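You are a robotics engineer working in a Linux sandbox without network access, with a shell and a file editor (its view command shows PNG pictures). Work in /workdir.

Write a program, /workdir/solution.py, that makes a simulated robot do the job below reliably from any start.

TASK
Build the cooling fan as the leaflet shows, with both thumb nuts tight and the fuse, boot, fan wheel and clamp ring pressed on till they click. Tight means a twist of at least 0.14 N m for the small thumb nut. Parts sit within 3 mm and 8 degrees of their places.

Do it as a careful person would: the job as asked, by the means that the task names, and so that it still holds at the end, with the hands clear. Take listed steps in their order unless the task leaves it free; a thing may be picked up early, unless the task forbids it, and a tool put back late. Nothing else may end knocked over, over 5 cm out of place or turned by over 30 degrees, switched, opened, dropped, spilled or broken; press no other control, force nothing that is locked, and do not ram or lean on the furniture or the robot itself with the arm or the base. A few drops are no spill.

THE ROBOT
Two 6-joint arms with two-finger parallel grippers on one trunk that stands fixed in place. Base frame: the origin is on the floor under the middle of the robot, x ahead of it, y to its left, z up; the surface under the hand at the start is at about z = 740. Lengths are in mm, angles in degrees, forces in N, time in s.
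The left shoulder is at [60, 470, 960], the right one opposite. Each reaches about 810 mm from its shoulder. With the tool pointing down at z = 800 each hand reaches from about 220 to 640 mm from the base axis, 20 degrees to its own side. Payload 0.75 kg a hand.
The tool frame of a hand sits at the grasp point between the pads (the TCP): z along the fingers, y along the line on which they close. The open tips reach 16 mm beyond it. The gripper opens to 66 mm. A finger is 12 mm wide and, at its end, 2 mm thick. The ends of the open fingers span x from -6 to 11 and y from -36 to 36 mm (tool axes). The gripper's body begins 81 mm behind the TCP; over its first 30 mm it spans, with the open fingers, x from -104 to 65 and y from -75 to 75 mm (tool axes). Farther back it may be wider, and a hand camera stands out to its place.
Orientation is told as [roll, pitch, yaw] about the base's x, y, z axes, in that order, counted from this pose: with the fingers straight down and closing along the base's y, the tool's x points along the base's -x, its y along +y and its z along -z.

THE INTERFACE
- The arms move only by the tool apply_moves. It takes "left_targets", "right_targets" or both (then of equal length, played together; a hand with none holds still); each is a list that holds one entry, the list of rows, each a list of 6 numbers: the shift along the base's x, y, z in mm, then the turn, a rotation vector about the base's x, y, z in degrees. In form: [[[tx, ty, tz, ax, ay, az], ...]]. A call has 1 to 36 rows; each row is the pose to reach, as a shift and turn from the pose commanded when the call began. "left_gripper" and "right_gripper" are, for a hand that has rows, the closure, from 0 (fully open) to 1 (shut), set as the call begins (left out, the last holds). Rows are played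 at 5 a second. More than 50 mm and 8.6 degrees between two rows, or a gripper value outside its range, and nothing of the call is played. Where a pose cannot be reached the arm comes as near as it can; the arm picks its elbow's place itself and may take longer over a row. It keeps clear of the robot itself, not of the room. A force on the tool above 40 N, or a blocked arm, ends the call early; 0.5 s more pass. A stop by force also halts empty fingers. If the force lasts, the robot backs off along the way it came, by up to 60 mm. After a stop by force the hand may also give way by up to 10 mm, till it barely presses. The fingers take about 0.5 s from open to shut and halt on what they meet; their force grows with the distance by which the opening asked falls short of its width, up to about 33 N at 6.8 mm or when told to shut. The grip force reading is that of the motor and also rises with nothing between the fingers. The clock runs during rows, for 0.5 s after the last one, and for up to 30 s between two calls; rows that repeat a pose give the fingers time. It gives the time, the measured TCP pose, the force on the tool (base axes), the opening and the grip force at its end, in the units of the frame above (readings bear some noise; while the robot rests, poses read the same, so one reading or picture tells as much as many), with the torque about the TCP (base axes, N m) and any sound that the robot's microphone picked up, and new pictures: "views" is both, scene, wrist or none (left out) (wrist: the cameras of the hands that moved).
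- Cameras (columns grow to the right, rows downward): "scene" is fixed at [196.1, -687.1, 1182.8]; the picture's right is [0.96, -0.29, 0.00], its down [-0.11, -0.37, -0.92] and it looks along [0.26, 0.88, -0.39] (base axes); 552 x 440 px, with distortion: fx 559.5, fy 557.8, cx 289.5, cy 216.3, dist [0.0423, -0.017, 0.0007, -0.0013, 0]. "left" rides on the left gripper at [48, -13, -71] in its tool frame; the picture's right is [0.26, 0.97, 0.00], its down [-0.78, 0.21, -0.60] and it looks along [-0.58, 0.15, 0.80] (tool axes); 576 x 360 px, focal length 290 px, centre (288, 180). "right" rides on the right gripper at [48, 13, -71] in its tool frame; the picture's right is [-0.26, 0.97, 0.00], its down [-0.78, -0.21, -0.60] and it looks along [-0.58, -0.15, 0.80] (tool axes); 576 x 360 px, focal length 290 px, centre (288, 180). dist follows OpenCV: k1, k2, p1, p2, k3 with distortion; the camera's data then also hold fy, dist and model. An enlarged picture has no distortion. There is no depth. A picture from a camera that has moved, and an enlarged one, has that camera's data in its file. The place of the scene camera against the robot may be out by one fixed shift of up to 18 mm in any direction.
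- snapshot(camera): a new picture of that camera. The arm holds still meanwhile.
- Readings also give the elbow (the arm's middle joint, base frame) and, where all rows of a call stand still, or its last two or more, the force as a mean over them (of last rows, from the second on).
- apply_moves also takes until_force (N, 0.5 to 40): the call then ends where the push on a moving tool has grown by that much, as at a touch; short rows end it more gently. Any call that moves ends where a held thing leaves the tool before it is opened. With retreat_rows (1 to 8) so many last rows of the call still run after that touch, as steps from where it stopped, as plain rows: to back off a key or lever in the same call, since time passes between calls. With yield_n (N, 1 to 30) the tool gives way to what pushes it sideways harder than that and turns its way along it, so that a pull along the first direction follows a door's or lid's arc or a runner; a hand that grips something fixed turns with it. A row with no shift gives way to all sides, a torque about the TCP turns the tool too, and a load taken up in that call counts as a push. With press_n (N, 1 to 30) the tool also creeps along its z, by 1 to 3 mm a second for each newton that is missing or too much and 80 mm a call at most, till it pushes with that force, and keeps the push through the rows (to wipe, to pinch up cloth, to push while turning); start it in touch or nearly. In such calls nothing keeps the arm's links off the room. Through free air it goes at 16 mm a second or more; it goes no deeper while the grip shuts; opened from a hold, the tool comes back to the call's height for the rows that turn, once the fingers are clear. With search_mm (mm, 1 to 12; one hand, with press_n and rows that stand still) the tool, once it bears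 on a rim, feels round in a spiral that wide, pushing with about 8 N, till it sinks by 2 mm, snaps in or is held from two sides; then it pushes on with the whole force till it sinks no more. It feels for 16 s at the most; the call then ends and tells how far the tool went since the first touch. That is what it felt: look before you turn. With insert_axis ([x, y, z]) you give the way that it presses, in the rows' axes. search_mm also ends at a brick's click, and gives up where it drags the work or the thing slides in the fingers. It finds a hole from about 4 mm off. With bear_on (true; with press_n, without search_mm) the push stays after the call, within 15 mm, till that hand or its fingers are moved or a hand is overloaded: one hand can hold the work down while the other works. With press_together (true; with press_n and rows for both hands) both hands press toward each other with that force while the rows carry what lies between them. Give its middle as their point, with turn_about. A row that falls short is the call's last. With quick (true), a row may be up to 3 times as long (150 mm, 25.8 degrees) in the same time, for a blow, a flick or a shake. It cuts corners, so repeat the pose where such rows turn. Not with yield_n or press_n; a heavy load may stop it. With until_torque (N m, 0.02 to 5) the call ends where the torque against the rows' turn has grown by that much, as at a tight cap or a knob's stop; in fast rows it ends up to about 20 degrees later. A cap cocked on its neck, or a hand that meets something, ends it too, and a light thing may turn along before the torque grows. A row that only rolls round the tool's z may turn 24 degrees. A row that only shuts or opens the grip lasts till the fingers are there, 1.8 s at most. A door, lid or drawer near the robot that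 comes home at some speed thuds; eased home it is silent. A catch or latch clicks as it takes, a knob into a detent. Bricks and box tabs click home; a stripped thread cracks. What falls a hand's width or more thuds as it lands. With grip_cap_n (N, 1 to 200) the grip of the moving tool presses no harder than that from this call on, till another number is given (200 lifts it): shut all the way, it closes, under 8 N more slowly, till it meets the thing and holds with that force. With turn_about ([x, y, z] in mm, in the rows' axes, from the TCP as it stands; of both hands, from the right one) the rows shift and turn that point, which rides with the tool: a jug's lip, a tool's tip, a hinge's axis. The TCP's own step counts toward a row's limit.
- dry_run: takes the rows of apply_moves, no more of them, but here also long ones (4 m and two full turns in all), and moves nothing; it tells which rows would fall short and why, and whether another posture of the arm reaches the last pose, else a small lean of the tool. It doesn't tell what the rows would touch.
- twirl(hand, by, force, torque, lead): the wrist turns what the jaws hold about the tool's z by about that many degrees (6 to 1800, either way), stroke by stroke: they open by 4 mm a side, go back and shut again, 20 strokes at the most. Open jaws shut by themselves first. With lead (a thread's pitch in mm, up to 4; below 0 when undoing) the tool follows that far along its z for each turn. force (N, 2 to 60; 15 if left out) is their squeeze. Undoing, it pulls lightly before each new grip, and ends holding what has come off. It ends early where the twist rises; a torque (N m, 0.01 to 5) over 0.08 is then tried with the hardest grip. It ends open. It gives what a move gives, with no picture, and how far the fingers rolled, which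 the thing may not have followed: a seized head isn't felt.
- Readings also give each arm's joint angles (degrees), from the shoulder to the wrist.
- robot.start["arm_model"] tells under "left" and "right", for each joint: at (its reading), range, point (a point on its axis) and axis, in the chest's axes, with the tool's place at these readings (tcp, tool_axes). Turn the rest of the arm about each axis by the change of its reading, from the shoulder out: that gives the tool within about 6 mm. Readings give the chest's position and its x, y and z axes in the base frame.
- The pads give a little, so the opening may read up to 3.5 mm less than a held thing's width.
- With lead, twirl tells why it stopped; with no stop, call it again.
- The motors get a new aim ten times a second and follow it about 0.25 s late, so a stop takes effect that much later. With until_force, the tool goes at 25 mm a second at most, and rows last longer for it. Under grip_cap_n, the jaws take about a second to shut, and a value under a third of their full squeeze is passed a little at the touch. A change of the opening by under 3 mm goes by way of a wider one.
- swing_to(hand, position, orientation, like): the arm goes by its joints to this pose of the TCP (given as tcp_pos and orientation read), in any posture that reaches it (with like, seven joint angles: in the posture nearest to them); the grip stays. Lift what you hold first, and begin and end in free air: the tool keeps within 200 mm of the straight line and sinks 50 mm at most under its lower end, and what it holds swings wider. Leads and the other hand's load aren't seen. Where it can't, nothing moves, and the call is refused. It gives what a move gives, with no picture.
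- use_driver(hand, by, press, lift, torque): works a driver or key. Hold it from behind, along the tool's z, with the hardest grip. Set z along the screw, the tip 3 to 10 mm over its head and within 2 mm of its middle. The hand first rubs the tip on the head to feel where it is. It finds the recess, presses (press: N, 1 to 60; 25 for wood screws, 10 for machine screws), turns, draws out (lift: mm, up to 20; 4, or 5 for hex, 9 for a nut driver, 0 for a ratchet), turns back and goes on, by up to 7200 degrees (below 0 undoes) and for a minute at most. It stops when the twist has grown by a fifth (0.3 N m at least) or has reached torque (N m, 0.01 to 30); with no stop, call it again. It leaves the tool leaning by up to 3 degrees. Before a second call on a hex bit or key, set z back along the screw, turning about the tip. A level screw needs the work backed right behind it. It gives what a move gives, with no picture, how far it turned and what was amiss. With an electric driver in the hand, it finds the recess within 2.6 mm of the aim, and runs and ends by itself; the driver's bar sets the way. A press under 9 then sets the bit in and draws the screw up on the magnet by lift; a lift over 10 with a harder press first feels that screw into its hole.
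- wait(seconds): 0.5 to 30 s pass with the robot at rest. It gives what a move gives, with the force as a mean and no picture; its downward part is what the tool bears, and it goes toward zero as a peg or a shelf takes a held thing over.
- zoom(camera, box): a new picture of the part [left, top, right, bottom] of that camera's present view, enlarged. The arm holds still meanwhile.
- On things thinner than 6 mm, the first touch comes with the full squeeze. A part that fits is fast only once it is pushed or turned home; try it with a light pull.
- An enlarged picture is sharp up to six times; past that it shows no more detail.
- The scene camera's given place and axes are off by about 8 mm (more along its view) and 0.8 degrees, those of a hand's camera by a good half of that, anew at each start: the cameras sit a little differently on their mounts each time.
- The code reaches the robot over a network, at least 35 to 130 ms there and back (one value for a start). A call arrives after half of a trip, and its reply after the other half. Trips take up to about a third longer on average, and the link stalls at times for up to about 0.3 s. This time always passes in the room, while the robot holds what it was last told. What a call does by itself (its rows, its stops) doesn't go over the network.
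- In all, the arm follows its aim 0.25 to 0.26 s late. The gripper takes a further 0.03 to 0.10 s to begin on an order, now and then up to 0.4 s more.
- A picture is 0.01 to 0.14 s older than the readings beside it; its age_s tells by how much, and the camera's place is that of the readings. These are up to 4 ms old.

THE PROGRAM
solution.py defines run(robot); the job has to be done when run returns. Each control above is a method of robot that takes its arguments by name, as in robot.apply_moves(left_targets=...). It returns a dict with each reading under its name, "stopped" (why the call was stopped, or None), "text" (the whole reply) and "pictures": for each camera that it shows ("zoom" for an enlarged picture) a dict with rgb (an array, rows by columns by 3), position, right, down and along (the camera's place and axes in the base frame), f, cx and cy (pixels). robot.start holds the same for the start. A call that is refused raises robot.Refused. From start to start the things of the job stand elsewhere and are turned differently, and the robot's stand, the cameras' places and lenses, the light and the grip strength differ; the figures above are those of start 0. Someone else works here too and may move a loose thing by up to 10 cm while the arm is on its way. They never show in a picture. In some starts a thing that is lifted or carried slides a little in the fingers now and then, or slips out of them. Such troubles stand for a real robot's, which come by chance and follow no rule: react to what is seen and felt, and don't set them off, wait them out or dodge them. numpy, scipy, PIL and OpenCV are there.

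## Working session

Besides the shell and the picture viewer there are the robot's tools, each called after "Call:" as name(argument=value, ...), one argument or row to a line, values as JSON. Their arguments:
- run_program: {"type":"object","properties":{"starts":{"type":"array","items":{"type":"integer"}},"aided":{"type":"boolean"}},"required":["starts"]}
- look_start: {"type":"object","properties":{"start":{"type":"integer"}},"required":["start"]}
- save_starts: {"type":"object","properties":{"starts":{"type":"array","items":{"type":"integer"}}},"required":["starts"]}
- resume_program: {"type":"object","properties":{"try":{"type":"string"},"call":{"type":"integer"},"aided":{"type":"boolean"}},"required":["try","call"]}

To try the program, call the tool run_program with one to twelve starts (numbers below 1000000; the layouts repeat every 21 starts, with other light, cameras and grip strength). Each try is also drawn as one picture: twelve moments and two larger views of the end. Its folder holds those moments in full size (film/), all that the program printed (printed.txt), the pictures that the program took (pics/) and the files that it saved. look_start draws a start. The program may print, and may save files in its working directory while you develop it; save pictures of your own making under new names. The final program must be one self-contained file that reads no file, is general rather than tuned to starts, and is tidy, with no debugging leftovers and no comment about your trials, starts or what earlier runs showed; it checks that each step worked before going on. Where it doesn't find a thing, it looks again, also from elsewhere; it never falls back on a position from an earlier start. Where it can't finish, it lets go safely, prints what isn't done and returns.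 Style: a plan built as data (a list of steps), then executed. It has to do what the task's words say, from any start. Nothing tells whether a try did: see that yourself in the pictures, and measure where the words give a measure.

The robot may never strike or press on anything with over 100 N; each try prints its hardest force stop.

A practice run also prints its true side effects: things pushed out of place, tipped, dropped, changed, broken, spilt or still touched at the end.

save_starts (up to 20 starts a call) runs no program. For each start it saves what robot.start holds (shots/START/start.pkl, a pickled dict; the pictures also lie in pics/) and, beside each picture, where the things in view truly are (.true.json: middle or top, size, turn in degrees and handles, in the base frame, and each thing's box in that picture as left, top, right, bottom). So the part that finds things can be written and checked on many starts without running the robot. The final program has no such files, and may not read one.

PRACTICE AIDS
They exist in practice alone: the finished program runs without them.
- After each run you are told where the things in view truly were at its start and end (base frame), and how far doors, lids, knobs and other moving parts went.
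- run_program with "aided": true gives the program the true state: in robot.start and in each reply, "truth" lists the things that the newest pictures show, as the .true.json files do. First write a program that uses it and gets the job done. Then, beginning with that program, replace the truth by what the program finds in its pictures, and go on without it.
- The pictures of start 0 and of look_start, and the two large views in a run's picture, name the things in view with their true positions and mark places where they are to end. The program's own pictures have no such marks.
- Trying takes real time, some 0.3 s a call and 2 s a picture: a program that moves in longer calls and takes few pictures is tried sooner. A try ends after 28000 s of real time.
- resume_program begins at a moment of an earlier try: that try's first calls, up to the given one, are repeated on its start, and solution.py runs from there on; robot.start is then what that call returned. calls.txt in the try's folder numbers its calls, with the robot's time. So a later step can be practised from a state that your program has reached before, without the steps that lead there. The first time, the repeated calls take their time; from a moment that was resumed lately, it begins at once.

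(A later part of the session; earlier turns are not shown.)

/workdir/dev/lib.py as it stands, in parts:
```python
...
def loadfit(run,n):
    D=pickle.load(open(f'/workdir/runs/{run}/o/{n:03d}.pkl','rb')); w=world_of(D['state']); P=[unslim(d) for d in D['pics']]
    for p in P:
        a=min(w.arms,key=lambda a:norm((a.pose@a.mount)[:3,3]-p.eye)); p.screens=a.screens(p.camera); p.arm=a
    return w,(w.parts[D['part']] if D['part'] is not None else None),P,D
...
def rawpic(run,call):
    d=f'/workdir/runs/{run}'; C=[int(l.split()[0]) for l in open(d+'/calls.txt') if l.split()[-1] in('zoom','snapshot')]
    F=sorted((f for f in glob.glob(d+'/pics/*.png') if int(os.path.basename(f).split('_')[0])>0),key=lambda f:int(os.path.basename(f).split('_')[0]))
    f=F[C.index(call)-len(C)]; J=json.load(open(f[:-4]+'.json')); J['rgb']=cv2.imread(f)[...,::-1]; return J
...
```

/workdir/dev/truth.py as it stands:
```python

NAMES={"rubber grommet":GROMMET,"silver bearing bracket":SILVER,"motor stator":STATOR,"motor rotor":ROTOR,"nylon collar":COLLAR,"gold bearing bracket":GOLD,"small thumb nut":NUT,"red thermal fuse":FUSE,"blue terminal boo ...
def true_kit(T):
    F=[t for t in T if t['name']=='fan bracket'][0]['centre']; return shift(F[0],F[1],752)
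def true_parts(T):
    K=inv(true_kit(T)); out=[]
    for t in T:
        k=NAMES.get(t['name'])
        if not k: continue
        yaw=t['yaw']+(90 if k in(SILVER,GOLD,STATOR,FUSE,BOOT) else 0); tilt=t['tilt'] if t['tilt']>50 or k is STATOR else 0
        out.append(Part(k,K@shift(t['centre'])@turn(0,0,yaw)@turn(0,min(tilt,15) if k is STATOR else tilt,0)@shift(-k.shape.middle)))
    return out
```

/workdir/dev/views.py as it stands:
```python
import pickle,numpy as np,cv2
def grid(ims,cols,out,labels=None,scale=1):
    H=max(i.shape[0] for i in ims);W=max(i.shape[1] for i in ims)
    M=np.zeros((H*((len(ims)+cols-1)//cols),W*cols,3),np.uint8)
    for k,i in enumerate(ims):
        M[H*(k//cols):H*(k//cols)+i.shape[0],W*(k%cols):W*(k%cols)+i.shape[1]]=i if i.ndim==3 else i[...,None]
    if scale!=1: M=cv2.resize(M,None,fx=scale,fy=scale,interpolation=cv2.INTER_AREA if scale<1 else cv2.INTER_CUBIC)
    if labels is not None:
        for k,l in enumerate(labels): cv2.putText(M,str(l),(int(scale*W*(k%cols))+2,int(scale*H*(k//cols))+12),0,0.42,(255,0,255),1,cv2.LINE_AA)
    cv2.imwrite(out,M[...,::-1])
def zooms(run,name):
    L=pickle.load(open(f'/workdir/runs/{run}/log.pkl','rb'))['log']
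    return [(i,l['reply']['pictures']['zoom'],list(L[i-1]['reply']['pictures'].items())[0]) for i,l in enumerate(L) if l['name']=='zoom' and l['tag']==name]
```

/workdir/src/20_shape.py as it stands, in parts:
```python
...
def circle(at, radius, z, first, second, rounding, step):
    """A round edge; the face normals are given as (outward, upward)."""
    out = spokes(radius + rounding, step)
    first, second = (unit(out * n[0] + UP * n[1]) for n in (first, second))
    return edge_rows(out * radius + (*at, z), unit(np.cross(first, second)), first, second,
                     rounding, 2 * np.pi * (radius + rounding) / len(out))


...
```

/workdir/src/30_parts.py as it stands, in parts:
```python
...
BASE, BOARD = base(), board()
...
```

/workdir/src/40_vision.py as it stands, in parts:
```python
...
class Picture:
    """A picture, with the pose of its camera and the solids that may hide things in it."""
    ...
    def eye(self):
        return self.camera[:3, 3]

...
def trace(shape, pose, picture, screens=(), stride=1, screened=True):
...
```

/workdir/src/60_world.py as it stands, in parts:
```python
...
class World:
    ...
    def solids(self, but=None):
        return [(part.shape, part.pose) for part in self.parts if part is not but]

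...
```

```bash
cd /workdir; cat src/40_vision.py
```

```text
# ---------------------------------------------------------------------------
# Fitting the models to the edges in pictures
# ---------------------------------------------------------------------------

BLACK_LEVEL = 45.0


class Picture:
    """A picture, with the pose of its camera and the solids that may hide things in it."""

    def __init__(self, raw, camera, screens=()):
        self.rgb = np.ascontiguousarray(raw["rgb"], np.uint8)
        self.focal = float(raw["f"])
        self.centre = np.array([raw["cx"], raw["cy"]], float) - 0.5
        self.size = np.array(self.rgb.shape[1::-1])
        self.camera = camera
        self.screens = list(screens)
        self.smooth = cv2.GaussianBlur(self.rgb.astype(np.float32), (0, 0), 0.8)
        self.fields = {}

    @property
    def eye(self):
        return self.camera[:3, 3]

    def project(self, points):
        local = apply(inv(self.camera), points)
        return local[..., :2] / np.maximum(local[..., 2:], 1e-3) * self.focal + self.centre

    def scale(self, point):
        """Pixels per mm at a point."""
        return self.focal / max((point - self.eye) @ self.camera[:3, 2], 20.0)

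    def rays(self, pixels):
        flat = (np.asarray(pixels, float) - self.centre) / self.focal
        return flat @ self.camera[:3, :2].T + self.camera[:3, 2]

    def on_level(self, pixels, z):
        rays = self.rays(pixels)
        return self.eye + rays * (z - self.eye[2]) / np.minimum(rays[..., 2:], -1e-3)

    def holds(self, pixels, margin=3):
        return ((pixels > margin) & (pixels < self.size - 1 - margin)).all(-1)

    def shows(self, points, screens=()):
        """Which points are in the picture and behind no screen."""
        shows = self.holds(self.project(points))
        for shape, pose in [*self.screens, *screens]:
            back = inv(pose)
            shows[shows] = ~shape.hides(apply(back, points[shows]), apply(back, self.eye))
        return shows

    def colours(self, points):
        pixels = np.clip(self.project(points).round().astype(int), 0, self.size - 1)
        return self.rgb[pixels[:, 1], pixels[:, 0]].astype(float)

    def edge_field(self, shrink):
        """Edge strength times the doubled and fourfold edge direction, in a shrunk copy."""
        if shrink not in self.fields:
            small = cv2.resize(self.smooth, None, fx=1 / shrink, fy=1 / shrink, interpolation=cv2.INTER_AREA)
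            small = 100 * np.log(small + BLACK_LEVEL)
            small = small - 0.7 * cv2.GaussianBlur(small, (0, 0), 2.5)
            gx, gy = (cv2.Scharr(small, cv2.CV_32F, *order) / 32 for order in ((1, 0), (0, 1)))
            cos, sin = (gx * gx - gy * gy).sum(2), (2 * gx * gy).sum(2)
            power = np.hypot(cos, sin) + 1e-6
            strength = power / (power + max(1.5, 8 * np.percentile(power[::3, ::3], 40)))
            cos, sin = cos / power, sin / power
            layers = np.dstack([cos, sin, 0.6 * (cos * cos - sin * sin), 1.2 * cos * sin]) * strength[..., None]
            self.fields[shrink] = cv2.GaussianBlur(layers.astype(np.float32), (0, 0), 0.9)
        return self.fields[shrink]


@dataclass
class Trace:
    """The visible edge points of a model in one picture."""
    index: np.ndarray
    points: np.ndarray
    pixels: np.ndarray
    normals: np.ndarray
    spans: np.ndarray
    contour: np.ndarray
    share: float


def trace(shape, pose, picture, screens=(), stride=1, screened=True):
    points, tangents, lengths, contour, shows = shape.outline(apply(inv(pose), picture.eye), stride)
    whole = max(lengths[shows].sum(), 1e-6)
    if screened:
        shows[shows] = picture.shows(apply(pose, points[shows]), screens)
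    points, steps = points[shows], tangents[shows] * lengths[shows, None]
    pixels = picture.project(apply(pose, points))
    along = (picture.project(apply(pose, points + 0.1 * steps)) - pixels) * 10
    return Trace(np.flatnonzero(shows), points, pixels, unit(along[:, ::-1] * (1, -1)),
                 np.linalg.norm(along, axis=1), contour[shows], lengths[shows].sum() / whole)


def edges_near(picture, drawn, reach, keep=4):
    """For each traced point, the offsets and strengths of the clearest edges along its normal."""
    offsets = np.arange(-reach - 2, reach + 3, dtype=np.float32)
    along = drawn.normals[:, ::-1] * (1, -1) * np.clip(drawn.spans, 2, 12)[:, None]
    grid = (drawn.pixels[None, :, None] + drawn.normals[None, :, None] * offsets[:, None]
            + along[None, :, None] * np.linspace(-0.4, 0.4, 5)[:, None, None, None]).astype(np.float32)
    strips = cv2.remap(picture.smooth, grid.reshape(-1, len(offsets), 2), None, cv2.INTER_LINEAR,
                       borderMode=cv2.BORDER_REPLICATE).reshape(5, -1, len(offsets), 3)
    profile = strips.mean(0)
    slope = np.linalg.norm(profile[:, 2:] - profile[:, :-2], axis=2) / 2
    before, peak, after = slope[:, :-2], slope[:, 1:-1], slope[:, 2:]
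    gain = 100 / (profile[:, 2:-2].mean(2) + BLACK_LEVEL)
    contrast = peak * gain
    skew = gain * np.linalg.norm(strips[4] - strips[0], axis=2)[:, 2:-2] / (0.8 * np.linalg.norm(along, axis=1)[:, None] + 1e-6)
    floor = max(1.6, 3.0 * np.percentile(contrast, 25)) if reach > 5 else 2.0
    strength = np.where((peak >= before) & (peak > after), contrast ** 2 / (contrast ** 2 + floor ** 2 + 3 * skew ** 2), 0)
    strength *= (contrast / (contrast.max(1, keepdims=True) + 1e-6)) ** 0.3
    where = offsets[2:-2] + np.clip(0.5 * (after - before) / np.maximum(2 * peak - before - after, 1e-6), -1, 1)
    best = np.argsort(-strength, axis=1)[:, :keep]
    return np.take_along_axis(where, best, 1), np.take_along_axis(strength, best, 1)


def pixel_rates(picture, pose, drawn):
    """How far each traced point has moved along its normal, and its rate for a nudge of the pose."""
    points = apply(pose, drawn.points)
    local = apply(inv(picture.camera), points)
    flat = local[:, :2] / local[:, 2:]
    pull = np.c_[drawn.normals, -(drawn.normals * flat).sum(1)] * picture.focal / local[:, 2:] @ picture.camera[:3, :3].T
    moved = ((flat * picture.focal + picture.centre - drawn.pixels) * drawn.normals).sum(1)
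    return moved, np.c_[pull, np.radians(np.cross(points - pose[:3, 3], pull))]


def sureness(mm, degrees, axes=None):
    """The information matrix of a pose that is known to within so many mm and degrees."""
    information = np.diag(1 / np.r_[np.ones(3) * mm, np.ones(3) * degrees] ** 2)
    if axes is None:
        return information
    both = np.kron(np.eye(2), axes[:3, :3])
    return both @ information @ both.T


@dataclass
class Fit:
    """A fitted pose: score is the share of the visible edges that were found, share that of the edges in view."""
    pose: np.ndarray
    score: float = 0.0
    share: float = 0.0
    information: np.ndarray = None
    grown: float = 0.0


def best_fit(fits):
    return max(fits, key=lambda fit: fit.score, default=Fit(np.eye(4)))


def loosened(information, mm, degrees):
    return np.linalg.inv(np.linalg.inv(information) + np.linalg.inv(sureness(mm, degrees)))


def fused(first, second):
    information = first.information + second.information
    step = np.linalg.solve(information, second.information @ difference(second.pose, first.pose))
    return replace(first, pose=nudged(first.pose, step), information=information)


def refine(shape, pose, pictures, prior, slop=2.0, screens=(), anchor=None, stride=1, size_doubt=1e-4):
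    """Pull the model onto the edges within about slop mm; prior tells how well anchor is known.

    In each picture the thing may seem larger or smaller than it is, by about the share size_doubt.
    """
    anchor = pose if anchor is None else anchor
    fit, grown = Fit(pose, information=prior), np.zeros(len(pictures))
    for blur in (slop, max(slop / 3, 0.25), 0.12):
        views = []
        for picture, which in zip(pictures, np.eye(len(pictures))):
            drawn = trace(shape, pose, picture, screens, stride)
            if len(drawn.points) >= 6:
                scale = picture.scale(apply(pose, drawn.points.mean(0)))
                outward = drawn.pixels - picture.project(apply(pose, shape.middle))
                drawn.pixels = drawn.pixels + outward * (grown @ which)
                views.append((picture, drawn, scale, np.outer((outward * drawn.normals).sum(1), which),
                              *edges_near(picture, drawn, int(np.clip(2 * blur * scale, 4, 48)))))
        if not views:
            return Fit(pose, information=prior)
        for ease in (0.8, 0.6, 0.45, 0.33, 0.25):
            information = block_diag(prior, np.eye(len(grown)) / size_doubt ** 2)
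            pull = np.r_[prior @ difference(anchor, pose), -grown / size_doubt ** 2]
            found = total = 1e-9
            for picture, drawn, scale, growth, where, strength in views:
                moved, rates = pixel_rates(picture, pose, drawn)
                rates, noise = np.c_[rates, growth], np.hypot(0.6, 0.1 * scale)
                misses = where - (moved + growth @ grown)[:, None]
                odds = strength ** 2 * np.exp(-0.5 * misses ** 2 / (noise ** 2 + (blur * ease * scale) ** 2))
                worth = np.minimum(drawn.spans / 6, 1) * np.where(drawn.contour, 1, 0.5)
                weights = worth * odds.sum(1) / (odds.sum(1) + 0.15) / noise ** 2
                information += (rates.T * weights) @ rates
                pull += (rates.T * weights) @ ((odds * misses).sum(1) / (odds.sum(1) + 1e-9))
                found += worth @ (strength * np.exp(-0.5 * (misses / np.hypot(1.0, 0.25 * scale)) ** 2)).max(1)
                total += worth.sum()
            step = np.linalg.solve(information, pull)
            pose, grown = nudged(pose, step[:6]), grown + step[6:]
        fit = Fit(pose, found / max(total, 2.0), max(view[1].share for view in views),
                  np.linalg.inv(np.linalg.inv(information)[:6, :6]), grown[np.argmax(abs(grown))])
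    return fit


def slide(shape, poses, picture, reach, grain, screens=(), stride=1, screened=True):
    """Slide each pose across the picture by up to reach mm to where its edges match best.

    The match is made at about grain mm a pixel. Gives (match, pose) pairs, the best first.
    """
    results = []
    scale = picture.scale(poses[0][:3, 3])
    shrink = 2 ** (max(0, round(2 * np.log2(scale * grain))) / 2)
    layers = picture.edge_field(shrink)
    margin = int(reach * scale / shrink) + 2
    for pose in poses:
        drawn = trace(shape, pose, picture, screens, stride, screened)
        near = picture.holds(drawn.pixels, -margin * shrink)
        if near.sum() < 6:
            continue
        cells = ((drawn.pixels[near] + 0.5) / shrink).astype(int)
        low, high = cells.min(0), cells.max(0) + 1
        angle = 2 * np.arctan2(drawn.normals[near, 1], drawn.normals[near, 0])
        worth = (drawn.spans * np.where(drawn.contour, 1, 0.6))[near]
        stamp = np.zeros((*(high - low)[::-1], 4), np.float32)
        np.add.at(stamp, tuple((cells - low).T[::-1]),
                  np.c_[np.cos(angle), np.sin(angle), np.cos(2 * angle), np.sin(2 * angle)] * worth[:, None] / worth.sum())
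        window = cv2.warpAffine(layers, np.c_[np.eye(2), margin - low], tuple(map(int, high - low + 2 * margin)),
                                flags=cv2.INTER_NEAREST)
        _, match, _, best = cv2.minMaxLoc(cv2.matchTemplate(window, stamp, cv2.TM_CCORR))
        step = (np.array(best) - margin) * shrink / picture.scale(apply(pose, drawn.points[near].mean(0)))
        results.append((match, shift(picture.camera[:3, :2] @ step) @ pose))
    return sorted(results, key=lambda result: -result[0])
```

```bash
cd /workdir/dev; export OMP_NUM_THREADS=1; grep -E "bearings left" ../runs/035_start7/log.txt | sed -E 's/^\[([0-9]+) [0-9]+ [0-9]+\] +bearings left/\1/; s/[][]/ /g' | awk '{printf "%s:%s(%.0f,%.0f,%.0f|%.1f) ", $1,$2,$3,$4,$5,sqrt($6*$6+$7*$7+$8*$8)}' | cut -c1-3000; python - <<'EOF'
from lib import *
from views import grid
run='035_start7'
w,p,P,D=loadfit(run,87); z=P[0]
wide=Picture(rawpic(run,849),z.camera,z.screens)
def ov(p,up=1):
    im=cv2.resize((255*(p.rgb/255.)**.7).astype(np.uint8),None,fx=up,fy=up)
    for sh,pose,col in ((BOARD,np.eye(4),(255,255,0)),(BASE,w.base,(0,255,255))):
        for q in (trace(sh,pose,p,w.solids()).pixels+.5)*up-.5: cv2.circle(im,(int(q[0]*16),int(q[1]*16)),16,col,-1,cv2.LINE_AA,4)
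    return im
cv2.imwrite('/tmp/a.png',np.hstack([ov(wide,1.4),ov(z,1.4)])[...,::-1])
EOF
```

```text
12:0.66(-14,4,-1|0.8) 12:0.61(4,-0,1|0.5) 12:0.67(-0,-2,-0|0.3) 80:0.63(0,1,0|0.4) 93:0.62(0,2,1|0.3) 106:0.72(-1,1,1|0.4) 119:0.63(1,-2,-0|0.1) 133:0.68(-0,-2,-0|0.7) 136:None(0,0,0|0.0) 144:0.71(-1,0,0|0.4) 152:0.73(4,0,0|0.5) 158:0.74(-0,0,-0|0.1) 165:0.80(1,-0,-0|0.2) 180:0.70(1,0,-0|0.1) 180:0.70(-2,-3,-0|0.8) 185:0.82(3,-1,1|0.3) 190:0.73(-1,0,1|0.2) 193:0.60(0,-0,-0|0.0) 202:0.73(-0,-0,0|0.1) 211:0.73(1,-1,-1|0.3) 216:0.82(-0,-0,-0|0.2) 224:0.81(0,-0,0|0.1) 239:0.74(1,-1,-0|0.4) 244:0.81(-5,-0,-2|0.8) 247:0.75(-1,0,-0|0.1) 255:0.72(-1,-0,-1|0.3) 263:0.87(-1,-1,1|0.9) 269:0.87(-0,0,0|0.1) 279:0.84(-0,-0,0|0.2) 294:0.80(-1,-1,0|0.4) 294:0.80(2,-0,0|0.7) 301:0.73(-0,-1,1|0.1) 304:0.74(-0,-0,-0|0.0) 312:0.73(0,-0,1|0.2) 317:0.83(0,1,1|0.1) 326:0.84(-0,0,0|0.1) 331:0.77(-0,-0,-0|0.1) 334:0.77(-0,0,0|0.0) 345:0.79(0,-0,-0|0.0) 353:0.74(1,0,0|0.5) 359:0.80(-0,-0,-0|0.1) 367:0.74(0,0,0|0.1) 382:0.79(1,-0,-1|0.2) 382:0.78(-1,0,-0|0.5) 387:0.70(3,-0,-0|0.7) 390:0.85(-1,-0,-1|0.5) 400:0.78(-1,0,-1|0.6) 407:0.67(-0,-0,0|0.4) 413:0.68(-0,-0,-0|0.2) 425:0.69(-0,0,0|0.2) 434:0.68(-0,-0,-0|0.1) 439:0.72(-1,0,-1|0.3) 442:None(0,0,0|0.0) 453:0.84(0,-0,-1|0.1) 459:0.75(0,-0,1|0.2) 464:0.79(0,-0,0|0.1) 474:0.73(-0,-0,-0|0.1) 487:0.74(0,-0,-0|0.1) 512:0.72(0,-1,-0|0.3) 519:0.73(-0,-0,-1|0.1) 527:0.71(0,0,-0|0.0) 550:0.75(-0,0,0|0.1) 576:0.66(1,1,0|0.5) 581:0.74(0,0,-0|0.1) 590:0.69(0,-0,-0|0.1) 598:0.66(0,-0,0|0.2) 606:0.69(-2,-3,1|0.4) 606:0.71(0,-2,1|0.3) 622:0.71(-0,-0,0|0.2) 628:0.71(0,-0,0|0.3) 640:0.74(0,-1,0|0.4) 651:0.74(0,-0,0|0.3) 651:0.73(0,2,-0|0.1) 662:0.63(-1,1,-0|0.5) 673:0.62(-0,1,-0|0.6) 684:0.62(-0,0,0|0.4) 695:0.59(0,0,0|0.2) 726:0.72(1,-0,-1|0.2) 726:0.72(-1,-0,-1|0.6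) 733:0.77(-0,0,-1|0.3) 745:0.75(-0,-0,0|0.1) 753:0.62(1,1,0|0.4) 850:0.53(13,-7,2|2.4) 850:0.57(10,-7,1|2.0) 864:0.55(-3,-2,2|1.5) 864:0.60(-3,-2,2|1.5) 879:0.68(-4,1,-1|0.6) 897:0.51(-1,2,-1|1.1) 911:0.46(-1,3,-1|1.1) 911:0.54(-1,3,-1|1.0) 923:0.55(-1,2,-1|0.4) 935:0.53(-0,1,-1|0.6) 949:0.55(10,0,-2|0.9) 963:0.55(8,-0,-1|0.9) 963:0.58(6,-1,-1|0.7) 
```

View /tmp/a.png

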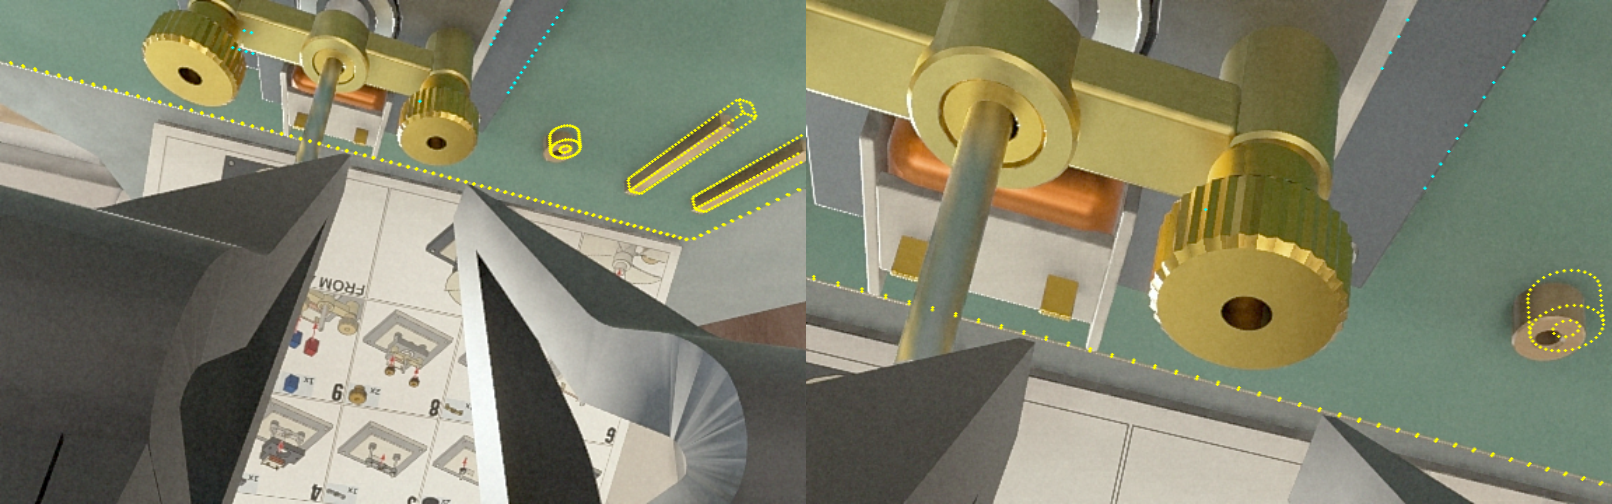

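```bash
cd /workdir; sed -n '1,24p;100,177p' src/20_shape.py; sed -n '/^def calibrate/,/^def get_ready/p;/^def overlook/,/^def clutter_at/p' src/70_find.py; grep -n "\.bench\|\.fixture\|solids(\|screens(" src/*.py | grep -v "^src/60\|^src/50" | cut -c1-150; ls runs/035_start7/pics | sed -n '300,304p'; sed -n '848,851p' runs/035_start7/calls.txt
```

```text
# ---------------------------------------------------------------------------
# Solid models, built from upright tubes and convex blocks
# ---------------------------------------------------------------------------

@dataclass
class Piece:
    """An edge row is: point, tangent, the two face normals, rounding, length."""
    edges: np.ndarray
    skin: np.ndarray = field(default_factory=lambda: np.zeros((0, 6)))
    colour: str = ""
    tube: tuple = None
    planes: np.ndarray = None
    slack: float = 0.15
    corners: np.ndarray = field(default_factory=lambda: np.zeros((0, 3)))

    def slid(self, pose):
        """The piece after a shift and a turn that keep it upright."""
        turning, edges = pose[:3, :3].T, self.edges
        return replace(self, edges=np.c_[apply(pose, edges[:, :3]), edges[:, 3:12] @ np.kron(np.eye(3), turning), edges[:, 12:]],
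                       skin=np.c_[apply(pose, self.skin[:, :3]), self.skin[:, 3:] @ turning],
                       tube=self.tube and (*apply(pose, (*self.tube[:2], 0))[:2], *self.tube[2:]),
                       planes=None if self.planes is None else self.planes @ inv(pose))


    distinct = np.unique(planes.round(3), axis=0, return_index=True)[1]
    return Piece(np.zeros((0, 14)), planes=planes[distinct], slack=slack, corners=np.array(corners, float))


class Shape:
    def __init__(self, *pieces):
        self.pieces = pieces
        self.tubes = np.array([(*p.tube, p.slack) for p in pieces if p.tube]).reshape(-1, 7)
        self.hulls = [p for p in pieces if p.planes is not None]
        self.edges = np.vstack([p.edges for p in pieces])
        skin = np.vstack([p.skin for p in pieces])
        outside = self.distance(skin[:, :3] + 0.3 * skin[:, 3:]) > 0
        self.skin = skin[outside]
        self.colours = np.concatenate([[p.colour] * len(p.skin) for p in pieces])[outside]
        rims = self.edges[:, :3] + unit(self.edges[:, 6:9] + self.edges[:, 9:12]) * self.edges[:, 12:13]
        self.cloud = np.vstack([self.skin[:, :3], rims[::2], *[p.corners for p in pieces]])
        self.middle = (self.cloud.min(0) + self.cloud.max(0)) / 2
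        self.radius = np.linalg.norm(self.cloud - self.middle, axis=1).max()

    def distance(self, points):
        """Roughly how far points lie outside the solid."""
        best = np.full(points.shape[:-1], 1e3)
        for x, y, radius, bore, low, high, _ in self.tubes:
            r, z = np.hypot(points[..., 0] - x, points[..., 1] - y), points[..., 2]
            wall = np.maximum(r - radius, bore - r) if bore else r - radius
            best = np.minimum(best, np.maximum(wall, np.maximum(low - z, z - high)))
        for piece in self.hulls:
            sides = piece.planes[:, :3] @ points.reshape(-1, 3).T + piece.planes[:, 3:]
            best = np.minimum(best, sides.max(0).reshape(best.shape))
        return best

    def summit(self, points):
        """The height of the solid's top over or under some points."""
        best = np.full(len(points), -1e3)
        for x, y, radius, _, _, high, _ in self.tubes:
            best = np.where(np.hypot(points[:, 0] - x, points[:, 1] - y) < radius, np.maximum(best, high), best)
        for piece in self.hulls:
            sides, upward = piece.planes[:, :2] @ points[:, :2].T + piece.planes[:, 3:], piece.planes[:, 2:3]
            top = (-sides / np.maximum(upward, 1e-6))[upward[:, 0] > 0.01].min(0)
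            best = np.where((sides + upward * top).max(0) < 0.01, np.maximum(best, top), best)
        return best

    def hides(self, points, eye):
        """Which points the solid hides from the eye."""
        rays = eye - points + 1e-7
        hidden = np.zeros(len(points), bool)
        if len(self.tubes):
            x, y, radius, bore, low, high, slack = self.tubes.T[:, :, None]
            px, py = points[:, 0] - x, points[:, 1] - y
            a, b, c = rays[:, 0] ** 2 + rays[:, 1] ** 2, px * rays[:, 0] + py * rays[:, 1], px * px + py * py
            root = np.sqrt(np.maximum(b * b - a * (c - (radius - slack) ** 2), 0))
            foot, top = (low + slack - points[:, 2]) / rays[:, 2], (high - slack - points[:, 2]) / rays[:, 2]
            enter = np.maximum(np.maximum((-b - root) / a, np.minimum(foot, top)), 0)
            leave = np.minimum(np.minimum((-b + root) / a, np.maximum(foot, top)), 1)
            widest = np.maximum(c + enter * (2 * b + a * enter), c + leave * (2 * b + a * leave))
            hidden |= ((enter < leave) & (widest > bore ** 2)).any(0)
        for piece in self.hulls:
            rate = piece.planes[:, :3] @ rays.T + 1e-9
            cross = -(piece.planes[:, :3] @ points.T + piece.planes[:, 3:] + piece.slack) / rate
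            enter = np.where(rate < 0, cross, 0).max(0, initial=0)
            hidden |= enter < np.where(rate > 0, cross, 1).min(0, initial=1)
        return hidden

    def outline(self, eye, stride=1):
        """The edges as seen from the eye: points, tangents, lengths, which are contours, which show."""
        edges = self.edges[::stride]
        view = unit(eye - edges[:, :3])
        tangents, first, second = edges[:, 3:6], edges[:, 6:9], edges[:, 9:12]
        front = ((first * view).sum(1) > 0) | ~first.any(1)
        back = (second * view).sum(1) > 0
        contour = front != back
        sideways = unit(np.cross(tangents, view)) * np.where(front, 1, -1)[:, None]
        points = edges[:, :3] + np.where(contour[:, None], sideways, unit(first + second)) * edges[:, 12:13]
        shows = front | back
        shows[shows] = ~self.hides(points[shows], eye)
        return points, tangents, edges[:, 13] * stride, contour, shows


def calibrate(world, arm):
    """Learn how the camera sits on the hand and where the hand truly is."""
    stations = []
    for swerve, slope, distance in ((-15, 44, 370), (20, 38, 330), (0, 30, 280)):
        posts = arm.joints_for([facing(arm, (0, 0, 80), swerve * arm.side, slope, distance + more) for more in range(0, 300, 30)])
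        travel(world, arm, posts[np.argmax(np.minimum(joint_margin(posts), 15))], FULL_WIDTH)
        world.pause()
        stations.append((arm.joints, world.robot.snapshot(camera=arm.name)["pictures"][arm.name]))
    arm.find_mount([world.robot.start["pictures"][arm.name], *[raw for _, raw in stations]])
    fits = []
    for arm.joints, raw in stations:
        arm.forget(150)
        fits.append(world.take_bearings(arm, [arm.picture(raw)]))
    if not any(fits):
        raise Trouble(f"the {arm.name} hand doesn't see the fan's base")
    travel(world, arm, home(arm))


# ---------------------------------------------------------------------------
# Finding the loose parts
# ---------------------------------------------------------------------------

# Shares of a part's edges that have to be found.
SEEN, CLEARLY_SEEN = 0.42, 0.6


def get_ready(world, _):
def overlook(world, wanted, count, distance):
    pictures = []
    for arm, tool in outlooks(world, wanted, count, distance):
        travel(world, arm, arm.joints_for(tool), FULL_WIDTH)
        world.pause()
        pictures.append(arm.mosaic(world.look((arm, None, 0))[0]))
    return pictures


def clutter_at(picture, points):
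src/70_find.py:28:              for _, pose in slide(world.bench, guesses, picture, 45, 4, stride=2)[:8]]
src/70_find.py:29:    return best_fit(refine(world.bench, pose, [picture], sureness((30, 30, 8), (1.5, 1.5, 4)), 8) for pose in starts)
src/70_find.py:148:    points, known = cells.reshape(-1, 3), [(BASE, world.base), (LEAFLET, np.eye(4)), *world.solids()]
src/70_find.py:225:    gaps = np.min([part.cloud[:, 2] - TABLE, *[shape.distance(apply(inv(pose), part.cloud)) for shape, pose in world.screens(but)]]
src/70_find.py:226:    others = [(LEAFLET, shift(-4, 0, 0)), *world.solids(but)]
src/70_find.py:233:    shape, screens, fits = kind.shape, [(LEAFLET, np.eye(4)), *world.screens(but)], []
src/70_find.py:276:    screens = world.screens(part)
src/70_find.py:294:        views = views_of(part.middle, part.shape.radius, pictures, world.screens(part))[:3]
src/70_find.py:311:        views = views_of(apply(seat, kind.shape.middle), kind.shape.radius, pictures, world.screens())[:3]
src/75_take.py:43:            part.pose = part.pose @ read_slot(part, part.pose, pictures[0], world.screens(part))
src/75_take.py:62:        turns = [pose for picture in pictures for _, pose in slide(part.shape, swung, picture, 10, 0.9, world.screens(part))[:3]]
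src/78_bench.py:64:    world.look((arm, world.fixture.cloud, 0))
334_zoom.png
342_left.json
342_left.png
343_zoom.json
343_zoom.png
848 1064.0 s wait
849 1064.1 s snapshot
850 1064.2 s zoom
851 1067.1 s apply_moves
```

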